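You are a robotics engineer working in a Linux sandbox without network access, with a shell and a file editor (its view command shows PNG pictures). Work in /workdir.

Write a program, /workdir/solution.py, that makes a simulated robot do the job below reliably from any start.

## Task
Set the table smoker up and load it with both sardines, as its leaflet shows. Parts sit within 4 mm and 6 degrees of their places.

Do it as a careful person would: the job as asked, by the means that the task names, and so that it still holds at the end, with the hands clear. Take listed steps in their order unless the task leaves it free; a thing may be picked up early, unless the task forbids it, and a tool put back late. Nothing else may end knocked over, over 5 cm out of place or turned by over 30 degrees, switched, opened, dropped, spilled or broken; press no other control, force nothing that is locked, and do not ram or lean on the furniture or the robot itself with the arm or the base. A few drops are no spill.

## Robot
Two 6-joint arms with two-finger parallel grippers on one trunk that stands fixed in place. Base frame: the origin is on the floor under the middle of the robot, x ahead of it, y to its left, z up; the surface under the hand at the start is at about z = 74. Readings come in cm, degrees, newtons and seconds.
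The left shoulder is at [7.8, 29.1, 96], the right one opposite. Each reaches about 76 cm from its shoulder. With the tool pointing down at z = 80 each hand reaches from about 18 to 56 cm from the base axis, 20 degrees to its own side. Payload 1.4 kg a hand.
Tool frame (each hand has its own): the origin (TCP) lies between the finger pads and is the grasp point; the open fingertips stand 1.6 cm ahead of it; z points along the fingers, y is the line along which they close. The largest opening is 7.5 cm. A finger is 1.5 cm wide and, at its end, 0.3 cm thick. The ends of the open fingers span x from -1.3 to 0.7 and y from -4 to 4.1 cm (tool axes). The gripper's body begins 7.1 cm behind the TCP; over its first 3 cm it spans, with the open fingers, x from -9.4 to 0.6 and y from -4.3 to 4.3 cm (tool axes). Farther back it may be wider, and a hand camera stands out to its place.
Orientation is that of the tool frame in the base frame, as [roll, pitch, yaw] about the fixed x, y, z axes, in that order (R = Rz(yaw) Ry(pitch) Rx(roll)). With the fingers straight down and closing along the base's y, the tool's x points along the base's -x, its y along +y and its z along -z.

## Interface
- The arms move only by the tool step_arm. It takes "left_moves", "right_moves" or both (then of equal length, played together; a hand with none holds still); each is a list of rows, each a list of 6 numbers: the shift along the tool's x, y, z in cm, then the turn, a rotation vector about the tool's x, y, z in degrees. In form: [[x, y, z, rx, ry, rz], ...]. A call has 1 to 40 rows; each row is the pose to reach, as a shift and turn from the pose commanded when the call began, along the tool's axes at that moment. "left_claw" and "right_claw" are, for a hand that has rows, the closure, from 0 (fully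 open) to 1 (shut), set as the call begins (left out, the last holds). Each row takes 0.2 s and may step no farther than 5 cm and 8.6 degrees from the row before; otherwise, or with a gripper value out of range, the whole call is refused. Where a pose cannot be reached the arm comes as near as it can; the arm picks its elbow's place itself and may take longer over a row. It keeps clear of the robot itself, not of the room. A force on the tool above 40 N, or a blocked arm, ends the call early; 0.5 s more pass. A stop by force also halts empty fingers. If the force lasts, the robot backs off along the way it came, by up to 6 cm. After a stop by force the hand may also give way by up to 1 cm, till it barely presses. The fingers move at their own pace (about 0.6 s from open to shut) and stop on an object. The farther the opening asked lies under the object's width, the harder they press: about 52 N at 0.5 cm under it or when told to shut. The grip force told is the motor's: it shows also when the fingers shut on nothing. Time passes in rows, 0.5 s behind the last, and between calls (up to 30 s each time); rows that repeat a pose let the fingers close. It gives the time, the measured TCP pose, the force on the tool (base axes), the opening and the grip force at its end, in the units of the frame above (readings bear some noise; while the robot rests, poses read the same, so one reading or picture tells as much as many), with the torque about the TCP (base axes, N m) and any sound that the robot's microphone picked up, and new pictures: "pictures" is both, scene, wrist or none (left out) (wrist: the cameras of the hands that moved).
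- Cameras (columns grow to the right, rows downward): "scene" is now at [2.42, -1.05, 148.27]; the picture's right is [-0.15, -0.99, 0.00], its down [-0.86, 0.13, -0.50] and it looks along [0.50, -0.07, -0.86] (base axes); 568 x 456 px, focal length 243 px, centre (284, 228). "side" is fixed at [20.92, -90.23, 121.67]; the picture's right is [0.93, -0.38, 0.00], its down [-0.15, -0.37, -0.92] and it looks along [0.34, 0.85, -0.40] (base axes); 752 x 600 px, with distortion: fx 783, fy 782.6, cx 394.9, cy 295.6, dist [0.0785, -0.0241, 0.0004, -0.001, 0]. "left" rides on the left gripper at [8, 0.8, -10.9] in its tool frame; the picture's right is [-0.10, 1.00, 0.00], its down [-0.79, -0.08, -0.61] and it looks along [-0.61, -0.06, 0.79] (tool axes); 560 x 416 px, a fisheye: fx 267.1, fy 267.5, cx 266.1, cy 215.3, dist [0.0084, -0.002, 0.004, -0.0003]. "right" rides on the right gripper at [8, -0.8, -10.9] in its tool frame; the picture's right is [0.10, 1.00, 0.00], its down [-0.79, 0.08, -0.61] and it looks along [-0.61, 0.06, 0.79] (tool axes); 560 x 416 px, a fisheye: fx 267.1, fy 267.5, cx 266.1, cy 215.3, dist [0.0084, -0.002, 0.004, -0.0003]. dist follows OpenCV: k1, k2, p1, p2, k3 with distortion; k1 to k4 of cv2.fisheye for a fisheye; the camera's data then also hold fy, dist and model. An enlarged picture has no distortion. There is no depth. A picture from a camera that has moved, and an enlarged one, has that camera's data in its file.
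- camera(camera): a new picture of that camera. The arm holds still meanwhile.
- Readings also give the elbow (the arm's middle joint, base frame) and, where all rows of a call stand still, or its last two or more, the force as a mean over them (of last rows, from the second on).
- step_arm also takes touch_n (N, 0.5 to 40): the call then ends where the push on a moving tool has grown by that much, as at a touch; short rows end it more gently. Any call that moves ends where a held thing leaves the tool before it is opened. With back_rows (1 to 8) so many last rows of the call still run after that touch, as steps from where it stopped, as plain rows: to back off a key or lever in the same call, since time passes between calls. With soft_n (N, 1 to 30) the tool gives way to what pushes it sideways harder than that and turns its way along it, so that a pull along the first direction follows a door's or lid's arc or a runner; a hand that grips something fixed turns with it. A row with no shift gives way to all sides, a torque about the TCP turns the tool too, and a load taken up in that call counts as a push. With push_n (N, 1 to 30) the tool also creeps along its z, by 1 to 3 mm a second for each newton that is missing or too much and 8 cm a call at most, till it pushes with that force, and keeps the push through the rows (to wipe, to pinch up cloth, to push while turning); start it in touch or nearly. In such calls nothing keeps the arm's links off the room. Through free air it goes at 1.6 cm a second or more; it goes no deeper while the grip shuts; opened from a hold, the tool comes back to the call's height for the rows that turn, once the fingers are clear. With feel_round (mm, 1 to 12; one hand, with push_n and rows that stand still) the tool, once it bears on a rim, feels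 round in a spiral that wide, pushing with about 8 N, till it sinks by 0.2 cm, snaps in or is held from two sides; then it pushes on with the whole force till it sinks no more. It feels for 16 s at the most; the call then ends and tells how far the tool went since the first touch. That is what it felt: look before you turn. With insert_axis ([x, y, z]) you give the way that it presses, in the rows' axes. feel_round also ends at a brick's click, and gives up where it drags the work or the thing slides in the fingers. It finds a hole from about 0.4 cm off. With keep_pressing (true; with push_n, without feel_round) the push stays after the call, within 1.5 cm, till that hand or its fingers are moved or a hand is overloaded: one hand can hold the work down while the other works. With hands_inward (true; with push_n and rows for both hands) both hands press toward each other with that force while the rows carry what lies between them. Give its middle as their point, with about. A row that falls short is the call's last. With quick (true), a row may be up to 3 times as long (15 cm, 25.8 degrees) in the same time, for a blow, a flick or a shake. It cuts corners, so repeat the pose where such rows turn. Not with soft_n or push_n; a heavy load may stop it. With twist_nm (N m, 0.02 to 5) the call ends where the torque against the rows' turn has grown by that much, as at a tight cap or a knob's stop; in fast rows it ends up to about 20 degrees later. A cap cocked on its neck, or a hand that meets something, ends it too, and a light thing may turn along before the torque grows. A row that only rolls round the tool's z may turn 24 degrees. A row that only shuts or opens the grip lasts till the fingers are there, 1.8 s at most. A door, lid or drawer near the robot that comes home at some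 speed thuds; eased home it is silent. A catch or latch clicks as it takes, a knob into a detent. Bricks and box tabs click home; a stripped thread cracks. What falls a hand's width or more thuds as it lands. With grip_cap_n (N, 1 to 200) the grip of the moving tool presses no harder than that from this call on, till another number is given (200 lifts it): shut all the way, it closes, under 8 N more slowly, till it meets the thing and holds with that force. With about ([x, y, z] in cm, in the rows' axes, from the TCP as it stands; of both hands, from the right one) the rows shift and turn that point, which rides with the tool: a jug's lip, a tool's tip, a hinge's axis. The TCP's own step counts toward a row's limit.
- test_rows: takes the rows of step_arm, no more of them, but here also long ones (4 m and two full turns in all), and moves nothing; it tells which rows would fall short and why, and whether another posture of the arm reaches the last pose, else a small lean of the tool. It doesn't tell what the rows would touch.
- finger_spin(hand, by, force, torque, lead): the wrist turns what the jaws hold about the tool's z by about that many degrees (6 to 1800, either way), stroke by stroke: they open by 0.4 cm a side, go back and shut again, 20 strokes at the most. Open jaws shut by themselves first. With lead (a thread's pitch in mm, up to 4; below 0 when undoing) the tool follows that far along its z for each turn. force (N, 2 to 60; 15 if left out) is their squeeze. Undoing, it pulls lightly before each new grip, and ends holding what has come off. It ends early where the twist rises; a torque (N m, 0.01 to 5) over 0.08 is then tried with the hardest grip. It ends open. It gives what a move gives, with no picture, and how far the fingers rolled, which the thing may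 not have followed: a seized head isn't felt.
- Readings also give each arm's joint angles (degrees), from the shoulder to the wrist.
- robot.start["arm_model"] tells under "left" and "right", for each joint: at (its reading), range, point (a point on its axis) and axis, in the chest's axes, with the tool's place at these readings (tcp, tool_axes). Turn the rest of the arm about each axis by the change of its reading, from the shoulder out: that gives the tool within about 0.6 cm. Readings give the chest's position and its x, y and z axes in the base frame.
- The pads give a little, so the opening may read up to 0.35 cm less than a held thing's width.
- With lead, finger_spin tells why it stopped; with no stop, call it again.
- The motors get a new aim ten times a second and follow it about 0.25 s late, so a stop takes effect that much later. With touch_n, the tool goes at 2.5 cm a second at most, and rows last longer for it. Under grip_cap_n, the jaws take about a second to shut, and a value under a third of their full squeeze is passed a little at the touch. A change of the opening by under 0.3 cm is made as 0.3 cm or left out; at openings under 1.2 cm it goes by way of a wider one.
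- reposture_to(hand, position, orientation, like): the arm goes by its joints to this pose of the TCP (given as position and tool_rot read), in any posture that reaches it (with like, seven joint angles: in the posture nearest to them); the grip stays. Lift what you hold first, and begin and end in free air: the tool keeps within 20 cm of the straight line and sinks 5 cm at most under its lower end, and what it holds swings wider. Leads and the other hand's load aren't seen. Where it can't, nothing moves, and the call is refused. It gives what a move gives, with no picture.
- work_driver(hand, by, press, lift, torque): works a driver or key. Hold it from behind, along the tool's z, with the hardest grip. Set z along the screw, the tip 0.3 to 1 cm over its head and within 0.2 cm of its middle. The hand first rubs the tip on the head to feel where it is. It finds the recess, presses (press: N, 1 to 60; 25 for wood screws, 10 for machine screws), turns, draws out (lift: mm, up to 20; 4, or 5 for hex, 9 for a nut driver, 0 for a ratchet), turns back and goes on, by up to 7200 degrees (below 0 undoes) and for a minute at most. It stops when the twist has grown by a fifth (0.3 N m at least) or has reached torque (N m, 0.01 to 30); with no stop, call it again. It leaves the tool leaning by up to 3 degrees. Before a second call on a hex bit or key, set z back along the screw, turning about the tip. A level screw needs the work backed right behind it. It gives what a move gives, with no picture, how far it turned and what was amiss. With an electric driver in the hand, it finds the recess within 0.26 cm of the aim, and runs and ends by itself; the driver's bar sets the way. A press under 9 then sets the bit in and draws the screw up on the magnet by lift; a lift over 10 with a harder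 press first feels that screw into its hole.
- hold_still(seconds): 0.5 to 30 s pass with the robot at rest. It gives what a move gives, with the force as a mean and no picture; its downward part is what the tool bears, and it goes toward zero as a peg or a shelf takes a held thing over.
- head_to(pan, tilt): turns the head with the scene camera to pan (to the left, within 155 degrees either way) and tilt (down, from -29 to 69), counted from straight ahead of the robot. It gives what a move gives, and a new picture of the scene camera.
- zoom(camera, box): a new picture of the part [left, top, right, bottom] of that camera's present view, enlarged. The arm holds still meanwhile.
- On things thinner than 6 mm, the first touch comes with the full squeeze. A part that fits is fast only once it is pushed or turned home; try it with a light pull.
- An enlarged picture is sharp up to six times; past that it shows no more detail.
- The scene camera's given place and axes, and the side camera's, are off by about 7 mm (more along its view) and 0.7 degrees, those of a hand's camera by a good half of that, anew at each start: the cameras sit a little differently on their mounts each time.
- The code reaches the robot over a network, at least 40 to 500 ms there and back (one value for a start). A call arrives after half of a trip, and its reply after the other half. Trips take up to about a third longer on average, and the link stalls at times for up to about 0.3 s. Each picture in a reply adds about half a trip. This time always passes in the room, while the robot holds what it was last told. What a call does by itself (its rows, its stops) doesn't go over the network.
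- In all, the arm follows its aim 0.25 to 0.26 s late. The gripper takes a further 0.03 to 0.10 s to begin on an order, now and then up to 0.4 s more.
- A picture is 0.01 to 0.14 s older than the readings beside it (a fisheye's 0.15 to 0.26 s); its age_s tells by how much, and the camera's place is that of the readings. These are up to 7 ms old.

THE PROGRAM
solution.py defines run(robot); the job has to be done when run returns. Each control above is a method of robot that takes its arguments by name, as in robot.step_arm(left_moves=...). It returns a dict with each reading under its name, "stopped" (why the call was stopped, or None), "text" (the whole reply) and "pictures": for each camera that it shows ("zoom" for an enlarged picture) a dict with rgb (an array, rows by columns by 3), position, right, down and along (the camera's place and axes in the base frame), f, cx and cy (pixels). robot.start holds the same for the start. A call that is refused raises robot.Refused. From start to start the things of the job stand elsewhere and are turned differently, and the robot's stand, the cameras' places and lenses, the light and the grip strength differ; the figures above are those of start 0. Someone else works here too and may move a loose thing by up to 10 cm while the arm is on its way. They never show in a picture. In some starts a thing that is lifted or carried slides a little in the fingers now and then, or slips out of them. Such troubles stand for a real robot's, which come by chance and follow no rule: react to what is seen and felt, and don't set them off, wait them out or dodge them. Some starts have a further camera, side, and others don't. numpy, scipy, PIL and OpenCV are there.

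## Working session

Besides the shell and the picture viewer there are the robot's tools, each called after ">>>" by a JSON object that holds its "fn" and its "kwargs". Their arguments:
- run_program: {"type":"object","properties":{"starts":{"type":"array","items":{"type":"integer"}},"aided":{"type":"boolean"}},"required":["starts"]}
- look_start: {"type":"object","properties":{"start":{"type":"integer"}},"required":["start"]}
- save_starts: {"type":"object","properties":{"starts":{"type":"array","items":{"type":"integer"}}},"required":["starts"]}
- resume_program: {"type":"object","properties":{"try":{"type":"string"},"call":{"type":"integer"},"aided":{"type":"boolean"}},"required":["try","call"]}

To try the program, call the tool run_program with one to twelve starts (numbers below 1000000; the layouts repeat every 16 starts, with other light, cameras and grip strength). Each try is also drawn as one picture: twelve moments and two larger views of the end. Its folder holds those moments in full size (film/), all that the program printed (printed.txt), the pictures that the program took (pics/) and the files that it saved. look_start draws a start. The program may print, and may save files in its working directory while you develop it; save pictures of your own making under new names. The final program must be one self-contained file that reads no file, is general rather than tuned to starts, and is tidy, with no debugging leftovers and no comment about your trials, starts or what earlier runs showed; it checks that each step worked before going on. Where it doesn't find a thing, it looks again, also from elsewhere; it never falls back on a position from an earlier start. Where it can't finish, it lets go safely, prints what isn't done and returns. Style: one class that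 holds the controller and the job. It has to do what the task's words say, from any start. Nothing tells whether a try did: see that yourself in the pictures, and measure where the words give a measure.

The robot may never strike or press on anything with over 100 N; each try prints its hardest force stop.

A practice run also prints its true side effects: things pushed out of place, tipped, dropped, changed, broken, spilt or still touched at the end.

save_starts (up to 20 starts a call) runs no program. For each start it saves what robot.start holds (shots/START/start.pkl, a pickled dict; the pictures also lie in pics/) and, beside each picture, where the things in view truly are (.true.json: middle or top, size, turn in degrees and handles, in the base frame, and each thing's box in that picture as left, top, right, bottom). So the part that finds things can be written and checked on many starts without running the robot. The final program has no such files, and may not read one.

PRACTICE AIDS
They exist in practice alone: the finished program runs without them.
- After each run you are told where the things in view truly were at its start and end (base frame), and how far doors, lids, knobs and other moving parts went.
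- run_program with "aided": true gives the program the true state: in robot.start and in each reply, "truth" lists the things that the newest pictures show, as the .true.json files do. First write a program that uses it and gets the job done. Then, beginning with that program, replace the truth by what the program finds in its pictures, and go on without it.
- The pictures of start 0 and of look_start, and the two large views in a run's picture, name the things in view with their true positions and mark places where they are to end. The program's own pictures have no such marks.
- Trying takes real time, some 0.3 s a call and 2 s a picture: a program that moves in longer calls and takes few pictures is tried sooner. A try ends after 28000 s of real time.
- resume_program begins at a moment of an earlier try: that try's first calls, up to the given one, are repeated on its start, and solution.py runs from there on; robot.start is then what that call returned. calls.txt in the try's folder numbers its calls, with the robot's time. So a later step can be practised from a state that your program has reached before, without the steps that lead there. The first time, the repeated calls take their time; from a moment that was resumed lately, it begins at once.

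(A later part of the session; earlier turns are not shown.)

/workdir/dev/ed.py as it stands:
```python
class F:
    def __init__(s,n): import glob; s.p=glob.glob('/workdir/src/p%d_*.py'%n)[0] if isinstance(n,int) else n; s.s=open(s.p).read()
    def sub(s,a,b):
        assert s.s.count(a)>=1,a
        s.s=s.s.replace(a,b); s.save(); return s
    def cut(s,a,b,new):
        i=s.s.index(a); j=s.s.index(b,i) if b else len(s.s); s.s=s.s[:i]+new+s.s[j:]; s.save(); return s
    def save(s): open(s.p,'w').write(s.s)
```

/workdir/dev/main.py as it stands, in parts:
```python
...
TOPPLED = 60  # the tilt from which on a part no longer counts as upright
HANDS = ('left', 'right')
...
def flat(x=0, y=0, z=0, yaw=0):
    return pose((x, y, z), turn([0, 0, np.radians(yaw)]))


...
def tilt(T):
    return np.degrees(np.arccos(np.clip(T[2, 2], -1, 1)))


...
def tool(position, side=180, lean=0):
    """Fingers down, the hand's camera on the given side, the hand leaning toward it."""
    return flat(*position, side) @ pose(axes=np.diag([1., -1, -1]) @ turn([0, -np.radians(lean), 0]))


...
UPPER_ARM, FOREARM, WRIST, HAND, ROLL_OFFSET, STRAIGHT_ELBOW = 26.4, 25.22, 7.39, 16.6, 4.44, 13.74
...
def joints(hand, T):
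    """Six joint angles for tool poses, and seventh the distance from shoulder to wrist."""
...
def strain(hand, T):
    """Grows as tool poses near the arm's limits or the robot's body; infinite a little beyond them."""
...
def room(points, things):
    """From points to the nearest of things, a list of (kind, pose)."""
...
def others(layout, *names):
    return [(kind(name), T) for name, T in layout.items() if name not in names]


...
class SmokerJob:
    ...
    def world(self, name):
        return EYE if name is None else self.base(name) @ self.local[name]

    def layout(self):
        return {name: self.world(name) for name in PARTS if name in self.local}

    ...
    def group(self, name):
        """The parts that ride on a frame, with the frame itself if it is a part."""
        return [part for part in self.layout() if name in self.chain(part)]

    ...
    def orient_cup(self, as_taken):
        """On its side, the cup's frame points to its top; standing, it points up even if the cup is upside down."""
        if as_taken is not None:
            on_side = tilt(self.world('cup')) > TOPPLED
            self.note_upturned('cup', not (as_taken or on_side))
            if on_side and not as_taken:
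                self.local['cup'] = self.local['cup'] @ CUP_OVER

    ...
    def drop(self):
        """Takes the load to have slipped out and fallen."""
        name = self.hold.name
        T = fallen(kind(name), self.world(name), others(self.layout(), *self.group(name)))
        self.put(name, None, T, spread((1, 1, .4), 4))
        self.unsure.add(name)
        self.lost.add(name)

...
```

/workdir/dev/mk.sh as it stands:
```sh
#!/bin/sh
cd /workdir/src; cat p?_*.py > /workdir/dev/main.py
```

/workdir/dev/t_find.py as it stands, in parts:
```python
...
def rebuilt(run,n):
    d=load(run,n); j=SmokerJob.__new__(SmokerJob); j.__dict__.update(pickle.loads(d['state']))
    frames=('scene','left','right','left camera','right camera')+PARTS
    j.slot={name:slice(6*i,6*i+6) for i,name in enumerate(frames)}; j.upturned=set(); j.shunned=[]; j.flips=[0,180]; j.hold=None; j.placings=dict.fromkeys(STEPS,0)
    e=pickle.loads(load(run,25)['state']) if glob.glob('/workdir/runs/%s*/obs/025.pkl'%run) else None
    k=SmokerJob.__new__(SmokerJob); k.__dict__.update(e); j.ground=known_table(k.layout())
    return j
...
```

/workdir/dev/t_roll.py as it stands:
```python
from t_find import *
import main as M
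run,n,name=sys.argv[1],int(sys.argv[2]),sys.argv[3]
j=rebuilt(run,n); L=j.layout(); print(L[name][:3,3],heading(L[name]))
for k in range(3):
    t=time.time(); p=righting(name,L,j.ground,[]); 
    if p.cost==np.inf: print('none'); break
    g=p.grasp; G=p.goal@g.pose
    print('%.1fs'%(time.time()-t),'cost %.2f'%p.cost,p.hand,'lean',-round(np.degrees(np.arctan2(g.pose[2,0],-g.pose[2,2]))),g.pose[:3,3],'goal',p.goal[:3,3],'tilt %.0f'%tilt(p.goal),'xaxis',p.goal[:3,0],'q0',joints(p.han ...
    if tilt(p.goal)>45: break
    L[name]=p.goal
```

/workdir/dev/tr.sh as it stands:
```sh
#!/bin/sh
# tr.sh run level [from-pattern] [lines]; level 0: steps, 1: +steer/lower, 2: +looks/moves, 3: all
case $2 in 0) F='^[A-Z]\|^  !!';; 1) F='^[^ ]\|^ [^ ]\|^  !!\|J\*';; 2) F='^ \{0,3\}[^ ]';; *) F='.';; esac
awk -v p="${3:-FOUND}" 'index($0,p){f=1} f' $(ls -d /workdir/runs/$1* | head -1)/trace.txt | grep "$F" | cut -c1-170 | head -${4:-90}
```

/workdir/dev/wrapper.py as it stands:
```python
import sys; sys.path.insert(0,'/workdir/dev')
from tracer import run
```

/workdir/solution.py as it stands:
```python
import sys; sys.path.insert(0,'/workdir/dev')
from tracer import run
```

```bash
cd /workdir/dev; python3 ov.py 041_start137 roll2.png c3 k.9 13 14 15 16 17 18 19r 35 37; sh tr.sh 041_start137 3 "PICK sardine 1 right" 90| grep -v "drive\|      ->" | cut -c1-170 | head -70; ls ../runs/041_start137/film
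```

```text
PICK sardine 1 right lean 45 [-1.8 0.0 1.8] side -160 t=917
  move r 38 dq [64.1 56.1 -50.8 -39.1 -4.0 39.4] qerr [0.2 -0.2 0.5 -0.2 -0.4 -0.2] err [-.16 -.02 -.06] F [2 2 2]
  grip right 4.3 -> 4.32 0.1
   #36 r sar1*73 [-.18 -.23 .16][-0.4 0.3 -2.4] 
  move r 9 dq [0.2 3.9 4.0 -8.0 -1.1 -1.5] qerr [-0.1 -0.1 -0.2 0.1 0.2 0.0] err [.13 .04 .25] F [1 2 3]
   #37 r sar1*80 [.05 -.01 .01][-0.1 0.0 0.4] 
   #38 r sar1*73 [-.01 .17 .03][-0.2 -0.1 0.1] 
 steer right 3 [.06 .12] side 0.14 z[-.37 -.34]
 lower right 0.1 4 [-.02 -.12] side 0.13 z[.10 .12] F [-1 -2 2]
   #39 r sar1*77 [.01 -.16 .02][0.1 0.0 -0.4] 
  grip right 0.0 -> 2.55 5.2
  move r 9 dq [0.0 -3.1 -2.3 5.3 0.0 -0.0] qerr [-0.2 0.2 -0.5 -0.2 0.1 -0.1] err [.27 .10 .14] F [-0 -0 -3]
   #40 r sar1*65 [-.06 -.02 .09][0.2 -1.3 -0.2] 
PUT sardine 1 [39.0 -17.7 81.1] -60
  move r 72 dq [4.7 -0.4 30.5 52.6 -54.3 -59.4] qerr [-0.2 -0.1 -0.1 -0.3 0.4 -0.1] err [.05 -.04 -.07] F [-3 -4 2]
   #41 r sar1J*88 [.02 .75 .33][-33.6 -0.3 -4.8] 
   #42 s sar1*11 [.00 .00 .00][0.0 0.0 0.0] 
TROUBLE the right hand was stopped: stopped in row 12 (right hand): the arm was blocked; the comma
  !! {'right hand out of reach, approached as far as the arm can': 'row 22 (row 22: joint 4 at its end (1 is at the shoulder); short by 0.5 cm and 4.0 degrees)'}
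  move r 54 dq [-71.1 -67.3 24.5 -16.2 64.2 -0.6] qerr [50.5 26.9 -20.7 2.7 -37.0 -3.7] err [10.92 16.40 -0.81] F [4 4 -1]
   #43 s   
   #44 s   
PUT sardine 1 [36.0 -12.0 74.0] 100
  move r 42 dq [47.0 27.6 3.3 -32.9 14.4 -49.2] qerr [0.3 0.9 0.8 -0.2 0.6 -0.4] err [-.75 -.01 -.77] F [1 -0 2]
   #45 r sar1*86 [.00 -.03 -.00][0.0 -0.2 -0.1] 
   #46 s  [.00 .00 .00][0.0 0.0 0.0] 
  move r 5 dq [-0.2 1.9 0.3 -3.6 -0.1 0.1] qerr [-0.3 0.1 0.0 0.0 -1.1 0.4] err [.14 -.45 -.06] F [-0 1 2]
   #47 r sar1*81 [-.00 -.01 -.01][0.1 -0.2 -0.2] 
   #48 s  [.00 .00 .00][0.0 0.0 0.0] 
  move r 4 dq [0.0 1.2 0.7 -2.3 1.0 -0.2] qerr [-0.1 0.1 -0.1 0.0 -0.1 0.1] err [.04 -.09 -.03] F [0 1 3]
 lower sardine 1 -0.1 2 [.03 -.00] side 0.03 z[-.00 .03] F [-2 0 1]
 relax right
  grip right 3.3 -> 3.24 0.0
  move r 12 dq [0.0 -7.1 -3.6 10.7 0.0 -0.0] qerr [0.0 -1.9 -1.3 0.6 0.0 -0.0] err [.86 .54 1.58] F [-1 0 -4]
   #49 r sar1*95 [-.14 .12 -.33][1.5 0.2 0.3] 
  move r 27 dq [-47.6 -24.8 0.5 28.5 -12.3 50.1] qerr [0.1 1.2 0.1 -0.2 -0.1 0.3] err [.07 .03 -.49] F [-4 2 -2]
   #50 s   
   #51 s   
   #52 s sar1*93 [-.02 -.00 .01][0.8 -0.2 0.1] 
PICK sardine 1 right lean 20 [-1.4 0.0 1.9] side -80 t=1033
  move r 29 dq [43.4 19.9 6.5 -33.3 19.0 -55.5] qerr [0.0 0.5 0.3 0.1 -0.1 -0.1] err [-.33 -.18 -.42] F [1 -0 1]
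  grip right 4.3 -> 4.26 0.1
   #53 r sar1*93 [.06 -.03 .16][-0.1 0.4 0.0] 
  move r 8 dq [-0.0 6.2 3.3 -10.1 0.3 -0.2] qerr [-0.0 0.0 0.0 -0.0 -0.1 0.2] err [-.03 -.06 -.03] F [0 0 2]
   #54 r sar1*89 [.00 .02 -.08][0.3 -0.4 -0.2] 
   #55 r sar1*90 [.03 .02 .01][0.1 -0.0 0.0] 
 steer right 1 [-.10 -.02] side 0.11 z[.04 .06]
 lower right 0.1 3 [.07 .04] side 0.09 z[-.03 .03] F [-0 -1 2]
   #56 r sar1*87 [-.03 -.04 -.03][0.1 -0.1 -0.1] 
  grip right 0.0 -> 2.69 2.9
  move r 9 dq [0.0 -5.2 -1.8 7.0 0.0 -0.0] qerr [-0.1 -0.9 -0.4 0.2 0.1 -0.0] err [.43 .18 .65] F [-0 -0 -4]
   #57 r sar1*89 [.03 .05 -.02][0.3 0.5 0.6] 
SEAT sardine 1 far [50.6 -4.9 84.6] strain 0.0
  move r 34 dq [2.1 18.2 -59.8 27.1 -15.7 62.6] qerr [-0.0 0.3 -0.4 0.1 0.3 -0.3] err [.04 .08 -.08] F [-9 -5 -4]
   #58 r sar1*85 pan*70 [-.01 .01 .02][0.2 -0.0 0.1] 
   #59 s pan*82 sta*79 [-.02 -.04 .01][-0.4 -0.2 0.2] err[.08 -.04 .12]-0.8
  move r 5 dq [0.4 0.1 2.7 -2.2 -0.2 0.5] qerr [0.0 -0.1 0.9 -0.4 -0.3 0.2] err [-.14 -.13 -.32] F [-2 -2 2]
   #60 r sar1*77 pan*73 [-.00 .00 -.02][0.1 -0.1 -0.0] 
   #61 s pan*82 sta*80 [-.02 -.02 .02][-0.1 -0.1 0.0] err[.06 -.09 .12]-0.4
00_749s.png
01_752s.png
02_851s.png
03_900s.png
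04_949s.png
05_1009s.png
06_1128s.png
07_1188s.png
08_1251s.png
09_1317s.png
10_1466s.png
11_1501s.png
```

View /workdir/v/roll2.png

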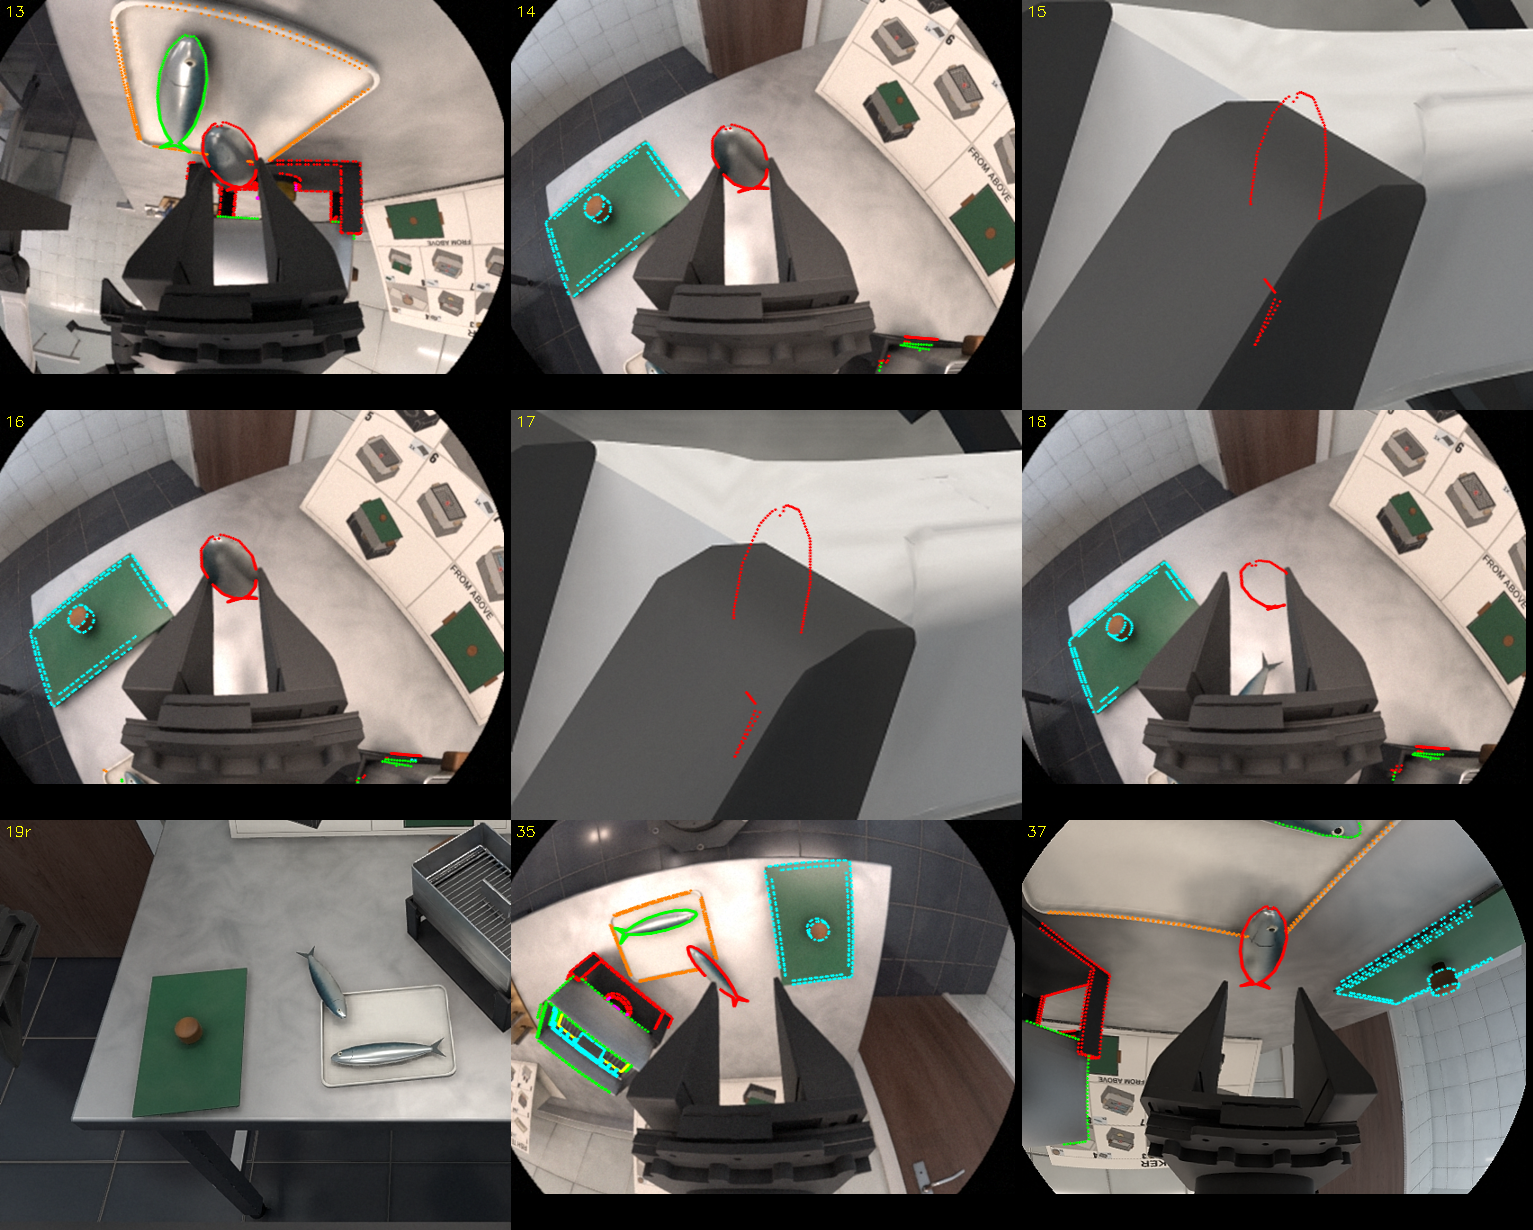

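```bash
cd /workdir; grep -h '!!' runs/03[2-9]_*/trace.txt | sed 's/[0-9.]\+/N/g' | cut -c1-150 | sort | uniq -c | sort -rn | head; grep -A1 'out of reach' runs/03[2-9]_*/trace.txt | cut -c1-260 | head -30; grep -B3 -A3 "TROUBLE the right" runs/041_start137/trace.txt | cut -c1-250; sed -n '/^def arm_shapes/,/^def /p;/^def room/,/^def /p' src/p2_shapes.py
```

```text
      2   !! {'left hand out of reach, approached as far as the arm can': "row N (row N: the arm can't take that pose from this posture; short by N cm and N d
      2   !! {'heard': 'thud'}
runs/036_start84/trace.txt:  !! {'left hand out of reach, approached as far as the arm can': "row 1 (row 1: the arm can't take that pose from this posture; short by 0.0 cm and 4.0 degrees)"}
runs/036_start84/trace.txt-  grip left 4.4 -> 4.38 0.0
--
runs/036_start85/trace.txt:  !! {'left hand out of reach, approached as far as the arm can': "row 1 (row 1: the arm can't take that pose from this posture; short by 0.0 cm and 3.0 degrees)"}
runs/036_start85/trace.txt-  grip left 4.4 -> 4.38 0.1
  move r 72 dq [4.7 -0.4 30.5 52.6 -54.3 -59.4] qerr [-0.2 -0.1 -0.1 -0.3 0.4 -0.1] err [.05 -.04 -.07] F [-3 -4 2]
   #41 r sar1J*88 [.02 .75 .33][-33.6 -0.3 -4.8] 
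   #42 s sar1*11 [.00 .00 .00][0.0 0.0 0.0] 
TROUBLE the right hand was stopped: stopped in row 12 (right hand): the arm was blocked; the comma
  !! {'right hand out of reach, approached as far as the arm can': 'row 22 (row 22: joint 4 at its end (1 is at the shoulder); short by 0.5 cm and 4.0 degrees)'}
  move r 54 dq [-71.1 -67.3 24.5 -16.2 64.2 -0.6] qerr [50.5 26.9 -20.7 2.7 -37.0 -3.7] err [10.92 16.40 -0.81] F [4 4 -1]
   #43 s   
def arm_shapes(hand, T):
    """The camera's stalk, the wrist and the forearm of a hand at T, each with its pose."""
    swing, shoulder, elbow, wrist = joints(hand, T)[:4]
    pitched = pose(axes=turn(np.radians([0, shoulder + elbow + wrist, 0])))
    link = flat(*apply(T, [-ROLL_OFFSET, 0, -HAND]), swing) @ pitched
    forearm = link @ pose((0, 0, -WRIST), turn(np.radians([0, -wrist, 0])))
    return [(Shape(boxes=[((0, -.5, -12.5), (9.5, .5, -11))]), T),
            (Shape(boxes=[((-9.5, -2, -3.2), (-1, 2, 1.5)), ((-7, -2, -7), (-2, 2, 0))]), link),
            (Shape(boxes=[((-3.3, -2.3, -25), (1.5, 2.3, 2))]), forearm)]


SHAPES = {
    'stand': stand_shape(),
    'pan': pan_shape(),
    'plate': plate_shape(),
    'burner': Shape(circles=[(2.5, 0), (2.5, 2.5), (1.65, 3), (1.65, 3.6), (1.35, 3.6)],
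                    rods=[upright(2.5, 0, 2.5), upright(1.65, 3, 3.6)], tubes=[(0, 2.5, 0, 2.5), (0, 1.65, 0, 3.6)]),
    'cup': Shape(circles=[(2.25, 0), (2.25, 2), (2.12, 2), (2.12, 1.95)], rods=[upright(2.25, 0, 2)],
                 tubes=[(0, 2.25, 0, 1.7), (2.12, 2.25, 0, 2)]),
    'rack': rack_shape(),
    'lid': Shape(lines=rectangle(8.7, 5.3, 0), gaps=rectangle(8.7, 5.3, 1.05, 1),
                 boxes=[((-9.27, -5.87, .8), (9.27, 5.87, 1.05)), ((-8.7, -5.3, 0), (8.7, 5.3, .8))],
                 rods=[upright(1.4, 2.1, 3.6)] + [(*rod, .14) for rod in rectangle(9.28, 5.88, .925)],
                 circles=[(1.4, 2.1), (1.4, 3.6)], tubes=[(0, 1.4, 2.1, 3.6)]),
    'tray': Shape(lines=rectangle(8, 6.25, .8, 1.2) + rectangle(7.75, 6, .9, 1.2),
                  boxes=[((-7.7, -6, 0), (7.7, 6, .25))],
                  lattices=mirrored([((7.75, -6.25, 0), (8, 6.25, .9))], (0,))
                  + mirrored([((-8, 6, 0), (8, 6.25, .9))], (1,))),
    'sardine': Shape(lines=mirrored(path((5.2, .42, .8), (7.03, 1.41, .8), (5.77, 0, .8)), (1,))
                     + path((-6.8, -.15, .8), (-6.8, .15, .8)),
                     body=[(-6.8, .15), (-6.55, .38), (-5.6, .85), (-4, 1.19), (-1.7, 1.33), (1, 1.23), (3.3, .84),
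                           (5.2, .31)],
                     boxes=[((-4, -.8, .35), (1, .8, 1.25))],
                     lattices=[((-5, -1.3, .5), (2.5, 1.3, 1.1)), ((-6.8, -.9, 0), (6.8, .9, 1.6))]),
}
CUP_ENDS = Shape(circles=[(r, z) for r in (.5, 1, 1.5) for z in (0, 2)], tubes=[(0, 2.25, 0, 2)])
FISH_FLANKS = Shape(lines=mirrored([((-4, y, z), (1.5, y, z)) for y, z in ((.6, 1.5), (.85, 1.4))], (1,)))
CUP_OVER = pose((0, 0, 2), np.diag([1., -1, -1]))


def kind(name):
def room(points, things):
    """From points to the nearest of things, a list of (kind, pose)."""
    result = np.full(points.shape[:-1], 9.0)
    for what, T in things:
        local = apply(inv(T), points.reshape(-1, 3)).reshape(points.shape)
        near = (np.abs(local[..., :2]) < HALF_SIZE[what] + 4).all(-1) & (local[..., 2] < 12)
        result[near] = np.minimum(result[near], distance(SHAPES[what], local[near], tilt(T) < TOPPLED))
    return result


SKELETON = {what: outline(shape._replace(gaps=()), np.array([0, 0, 50.]), 1.2)[0] for what, shape in SHAPES.items()}
HALF_SIZE = {what: np.abs(points[:, :2]).max(0) for what, points in SKELETON.items()}
```

View /workdir/runs/041_start137/film.png

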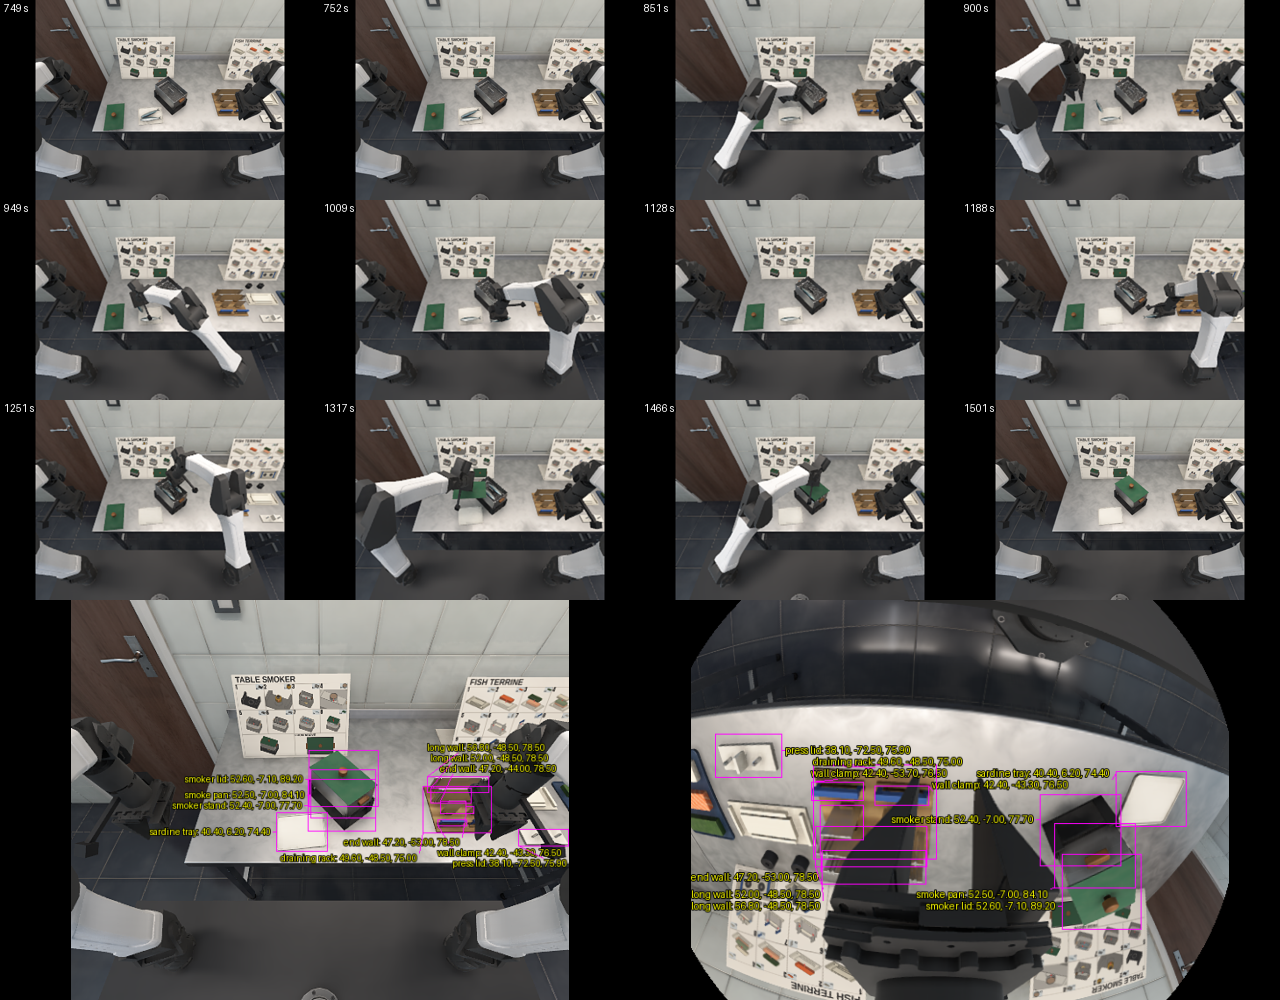

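```bash
cd /workdir/dev; cat > _e.py <<'EOF'
from ed import F
F(4).sub('''def beyond(points, ground):''','''def wrist_room(hand, poses, things):
    """The room round the wrist, and the motor that juts out from it, at those poses where the hand is nearly level."""
    level, result = np.abs(poses[:, 2, 2]) < .55, np.full(len(poses), 9.)
    q = np.radians(joints(hand, poses[level]))
    swing, pitch = q[:, 0], q[:, 1:4].sum(1)
    jut = np.c_[-np.cos(swing) * np.cos(pitch), -np.sin(swing) * np.cos(pitch), np.sin(pitch)]
    points = (poses[level] @ [-ROLL_OFFSET, 0, -HAND, 1])[:, None, :3] + jut[:, None] * [[0], [3], [6], [9]]
    result[level] = room(points, things).min(1) - 2.5
    return result


def beyond(points, ground):''').sub('''    costs = np.array([np.maximum(strain(hand, poses), strain(hand, flat(z=lift) @ poses)) for hand in HANDS])
''','''    costs = np.array([np.maximum(strain(hand, poses), strain(hand, flat(z=lift) @ poses))
                      + 5 * (wrist_room(hand, poses, things) < 1.4) for hand in HANDS])
''')
f=F(5)
f.sub("""        while room(swept + [0, 0, height], things).min() < berth:
""","""        while (room(swept + [0, 0, height], things).min() < berth
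               or wrist_room(hand, flat(z=height) @ across, things).min() < 1.4):
""")
f.sub("""            if reply['stopped']:
                self.command[hand] = self.given[hand]
                self.lag_covariance[hand][:, 0, 0] += 1
                if 'left the tool' in reply['stopped'] and self.group(hand):
                    self.drop()
                raise RuntimeError(f"the {hand} hand was stopped: {reply['stopped']}")
""","""            stopped = reply['stopped'] or next((key for key in reply if 'out of reach' in key), None)
            if stopped:
                self.command[hand] = self.given[hand]
                self.lag_covariance[hand][:, 0, 0] += 1
                if 'left the tool' in stopped and self.group(hand):
                    self.drop()
                raise RuntimeError(f'the {hand} hand was stopped: {stopped}')
""")
EOF
python3 _e.py && sh mk.sh; awk 'length>120' main.py
cat > t_roll2.py <<'EOF'
from t_find import *
for n,h in ((14,'left'),(16,'left'),(18,'left'),(41,'right')):
    j=rebuilt('041_start137',n); L=j.layout(); T=j.world(h)
    print(n,T[:3,3],[float('%.1f'%wrist_room(h,(flat(z=z)@T)[None],others(L,'sardine 1'))[0]) for z in (-4,-2,0,2,4)])
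print(wrist_room('left',tool((40,10,90))[None],others(L)))
EOF
python3 t_roll2.py;  OMP_NUM_THREADS=1 python3 t_roll.py 039_start137 206 "sardine 1"; OMP_NUM_THREADS=1 python3 t_roll.py 039_start137 241 "sardine 1"
```

```text
14 [52.4 17.  88.4] [-1.2, -1.1, 0.2, 4.1, 5.7]
16 [53.  16.8 87.2] [-1.5, -1.2, -0.4, 1.3, 5.0]
18 [52.8 17.5 88.1] [-1.8, -1.8, -0.3, 1.6, 5.8]
41 [ 37.7 -15.4  85.7] [-0.4, 1.6, 3.4, 5.1, 6.5]
[9.]
[41.4  6.4 74.4] -65.15161722710003
13.2s cost 3.71 left lean 45 [-1.8  0.   1.8] goal [56.3 20.  81.3] tilt 110 xaxis [ 0.1 -0.3 -0.9] q0 [-24.6  32.5 128.6 -18.  -27.4  31.2  27.8] q1 [ 10.8  68.1  66.8  46.7 -65.  -88.2  46.2]
[54.3 -9.3 84.7] -142.6177281155198
14.1s cost 8.22 right lean 25 [0.1 0.  1.9] goal [ 38. -20.  74.] tilt 0 xaxis [ 0.2 -1.   0. ] q0 [ 22.3  47.1  65.2  43.    6.4 -13.7  46.5] q1 [ 12.   31.5 118.8  28.8  25.  -87.7  31.4]
11.0s cost 3.77 left lean 45 [-1.8  0.   1.8] goal [55.  27.7 81.3] tilt 110 xaxis [ 0.2  0.3 -0.9] q0 [-52.8  57.1  80.9   0.4 -18.9  20.   43. ] q1 [-25.6  57.7  89.9  23.2  64.6 100.2  40.6]
```

```bash
cd /workdir/dev; cat > _e.py <<'EOF'
from ed import F
f=F(5)
f.sub("""                self.orient_cup(False)
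        self.unsure.update""","""                self.orient_cup(False)
            elif tilt(T) > TOPPLED:
                self.upturned.discard(name)
        self.unsure.update""")
F(3).sub("np.minimum(4 * cv2.distanceTransform((~on).astype(np.uint8), cv2.DIST_L2, 3), 255)","4 * np.minimum(cv2.distanceTransform((~on).astype(np.uint8), cv2.DIST_L2, 3), 63.75)")
EOF
python3 _e.py && sh mk.sh; awk 'length>120' main.py; echo 6 > limit
```

```text
(no output)
```

>>> {"fn": "resume_program", "kwargs": {"try": "039_start137", "call": 462, "aided": true}}

```text
start 137: the program ran to its end; ended at 1007 s after 138 calls; force stops 0; side effects: none; picture: runs/042_start137/film.png
truly, at the start (base frame, cm): smoker stand middle [58.1, 1.3, 77.7], turned 97.0 degrees; spirit burner middle [45.1, -7.8, 75.8], turned -102.0 degrees; smoke pan middle [58.0, 28.6, 77.9], turned -94.0 degrees; wood chip cup middle [36.2, -7.9, 75.0], turned 71.0 degrees; drip plate middle [59.9, -22.4, 75.7], turned -3.0 degrees; wire rack middle [42.8, -24.7, 75.5], turned -85.0 degrees; sardine middle [37.6, 5.9, 75.2], turned -84.0 degrees; sardine middle [43.2, 6.5, 75.2], turned -84.0 degrees; smoker lid middle [39.8, 29.5, 75.9], turned -173.0 degrees; wall clamp middle [42.4, -43.3, 76.5], turned 0.0 degrees; wall clamp middle [42.4, -53.7, 76.5], turned 0.0 degrees; end wall middle [47.2, -44.0, 78.5], turned -90.0 degrees; end wall middle [47.2, -53.0, 78.5], turned -90.0 degrees; long wall middle [52.0, -48.5, 78.5], turned -90.0 degrees; draining rack middle [49.6, -48.5, 75.0], turned -90.0 degrees; sardine tray middle [40.4, 6.2, 74.4], turned -84.0 degrees
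truly, at the end (base frame, cm): smoker stand middle [52.4, -7.0, 77.7], turned 39.0 degrees; spirit burner middle [52.4, -6.9, 76.4], turned -93.0 degrees; smoke pan middle [52.4, -7.0, 84.1], turned -141.0 degrees; drip plate middle [52.4, -6.8, 82.3], turned 40.0 degrees; wire rack middle [52.5, -6.9, 85.7], turned -140.0 degrees; sardine middle [37.7, 5.8, 75.2], turned -84.0 degrees; sardine middle [54.3, -9.0, 85.4], turned -141.0 degrees; smoker lid middle [39.8, 29.5, 75.9], turned -173.0 degrees; wall clamp middle [42.4, -43.3, 76.5], turned 0.0 degrees; end wall middle [47.2, -44.0, 78.5], turned -90.0 degrees; wall clamp middle [42.4, -53.7, 76.5], turned 0.0 degrees; end wall middle [47.2, -53.0, 78.5], turned -90.0 degrees; long wall middle [52.0, -48.5, 78.5], turned -90.0 degrees; draining rack middle [49.6, -48.5, 75.0], turned -90.0 degrees; long wall middle [56.8, -48.5, 78.5], turned -90.0 degrees; sardine tray middle [40.4, 6.1, 74.4], turned -84.0 degrees
done 6 looks 59 real 263 [(809, 'put sardine 1'), (887, 'put sardine 1'), (1004, 'The smoker is set up and loaded.')]
```

```bash
cd /workdir/dev; sh tr.sh 042_start137 3 | grep -v "drive\|      ->" | cut -c1-150 | head -58; grep SEATED ../runs/042_start137/trace.txt
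```

```text
FOUND sar[41 6]-62 missing 
PICK sardine 1 left lean 45 [-1.8 0.0 1.8] side 134 t=752
  move l 26 dq [-38.7 24.1 5.4 -56.5 -33.5 7.2] qerr [-0.1 -0.0 0.3 -0.1 0.2 0.1] err [-.15 .00 -.13] F [-0 1 3]
  grip left 3.3 -> 3.29 0.1
   #7 l sar1*80 [-.01 -.86 .51][-1.9 -2.4 0.9] 
  move l 9 dq [0.7 7.6 4.7 -13.6 -2.5 1.8] qerr [0.2 0.0 -0.1 0.3 -0.0 0.1] err [.03 .13 -.00] F [0 0 2]
   #8 l sar1*66 [.21 .03 -.11][0.4 0.1 0.5] 
   #9 l sar1*74 [.00 -.02 -.07][0.2 0.1 0.1] 
 steer left 1 [-.01 .05] side 0.06 z[-.04 -.01]
 lower left 0.1 5 [.14 .12] side 0.21 z[.20 .25] F [-6 4 11]
   #10 l sar1*54 [-.16 -.10 .10][0.3 -0.1 0.5] 
  grip left 0.0 -> 2.58 7.9
  move l 9 dq [0.0 -5.6 -1.1 6.7 -0.0 0.0] qerr [0.1 -0.1 -0.3 -0.2 -0.2 0.0] err [.30 -.06 .23] F [0 0 -3]
   #11 l sar1*36 [.00 .00 -.00][-0.0 0.0 -0.0] 
PUT sardine 1 [56.3 20.0 81.3] -80
  move l 68 dq [32.1 34.5 -53.3 51.7 -27.8 -110.5] qerr [-0.1 0.0 0.9 -0.9 0.3 -0.5] err [-.14 -.06 -.44] F [8 3 -4]
   #12 l sar1*47 sar2 39 sta 32 [.00 -.00 -.00][0.0 0.0 -0.0] 
   #13 s sar1*86 [.08 .28 .08][3.6 1.0 5.0] 
  move l 7 dq [-0.6 -7.4 18.3 -23.1 1.5 -16.3] qerr [0.2 0.3 -0.4 0.4 -0.5 0.2] err [.06 .14 .02] F [6 4 -3]
   #14 l sar1*69 [-.09 .11 .14][0.6 0.2 -0.5] 
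   #15 s sar1*82 [-.02 -.02 -.05][0.4 0.4 0.6] 
  move l 4 dq [-0.5 -0.2 2.8 -5.1 0.3 -2.3] qerr [-0.0 -0.1 -0.1 0.0 0.1 -0.0] err [.08 .00 .09] F [6 2 -3]
 lower sardine 1 -0.1 2 [.09 .08] side 0.13 z[-.11 -.10] F [-1 1 2]
 relax left
  grip left 3.3 -> 3.27 0.0
  move l 12 dq [0.0 -7.5 0.2 7.3 -0.0 0.0] qerr [-0.0 -0.3 0.0 0.4 -0.0 -0.1] err [-.03 -.01 .22] F [1 -2 -3]
   #16 l sar2 28 sta 30 sar1*9 [-.11 .07 .07][-0.7 -0.2 -0.2] 
  move l 35 dq [8.4 -52.9 25.5 35.3 60.0 123.4] qerr [0.1 -0.6 -0.4 0.3 -0.8 0.2] err [.12 -.16 .36] F [5 1 2]
   #17 s sar1 7  
   #18 s   
   #19 s tra*100 [.00 -.00 -.00][0.0 -0.0 0.0] 
   #20 s sar1*7 [.00 .00 .00][0.0 0.0 0.0] 
   #21 s sar2*83 [.00 -.00 -.00][0.0 -0.0 0.0] 
   #22 s sar1*89 [.04 .05 -.04][0.0 -0.1 -0.2] 
FOUND sar[54 23]-64 missing 
PICK sardine 1 left lean 15 [-1.3 0.0 1.9] side 116 t=852
  move l 24 dq [-23.5 49.8 -38.6 -19.0 -14.1 39.6] qerr [-0.1 -0.0 0.0 -0.1 -0.1 -0.2] err [.02 -.13 .00] F [1 -0 2]
  grip left 4.3 -> 4.28 0.1
   #23 l sar1*92 [-.09 .09 -.80][4.3 3.4 2.1] 
  move l 8 dq [-2.4 0.9 8.2 -10.7 6.4 -2.9] qerr [0.2 0.4 -0.2 0.4 0.3 0.4] err [-.12 .28 -.23] F [-1 -0 2]
   #24 l sar1*88 [.06 .17 -.22][-0.1 0.5 -0.1] 
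   #25 l sar1*92 [.13 .15 -.09][-0.1 0.0 0.1] 
 steer left 2 [.02 -.06] side 0.08 z[.03 .05]
 lower left 0.1 3 [-.13 .00] side 0.13 z[.14 .15] F [-2 2 3]
   #26 l sar1*84 [-.07 -.15 -.03][0.1 0.0 -0.2] 
  grip left 0.0 -> 2.6 6.3
  move l 9 dq [-0.0 -3.5 -2.1 5.6 0.0 0.0] qerr [0.1 -0.0 0.2 0.2 0.0 -0.1] err [-.18 .08 -.07] F [-1 -0 -4]
   #27 l sar1*88 [-.04 .07 .18][-0.5 -0.9 0.1] 
PUT sardine 1 [36.0 -12.0 74.0] -80
  move l 55 dq [-46.9 8.8 -17.8 6.1 6.9 -30.3] qerr [-0.2 0.0 -0.2 0.3 0.0 -0.1] err [-.16 -.06 .03] F [0 1 1]
   #28 l sar1*90 [-.01 .00 .02][-0.1 -0.1 -0.1] 
   #29 s  [-.06 -.03 -.05][0.4 -0.2 0.3] 
  move l 5 dq [-0.1 -0.8 5.6 -7.0 -0.8 -0.5] qerr [0.1 0.1 0.1 -0.1 -0.4 0.3] err [-.03 .06 -.16] F [5 -7 -1]
   #30 l sar1*83 [-.00 -.00 .01][-0.1 -0.0 -0.1] 
   #31 s  [.00 -.01 -.00][0.1 -0.1 0.1] 
  move l 4 dq [-0.1 0.7 0.2 -1.4 -0.1 -0.0] qerr [-0.0 -0.1 0.2 0.2 -0.1 0.0] err [-.11 .07 .01] F [-1 2 2]
 lower sardine 1 -0.1 2 [-.04 -.08] side 0.09 z[.03 .05] F [1 1 3]
 relax left
SEATED sardine 1 [.14 .03 .09 .18] true [0.2 -2.8 0.0 0.0 0.0] err[-.09 -.04 .04 .18]
```

```bash
cd /workdir/dev; rm -f inject.pkl limit drops; cp wrapper.py ../solution.py; cp main.py /tmp/main_043.py; python3 -m pyflakes main.py 2>&1 | head
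```

```text
python3.13: No module named pyflakes
```

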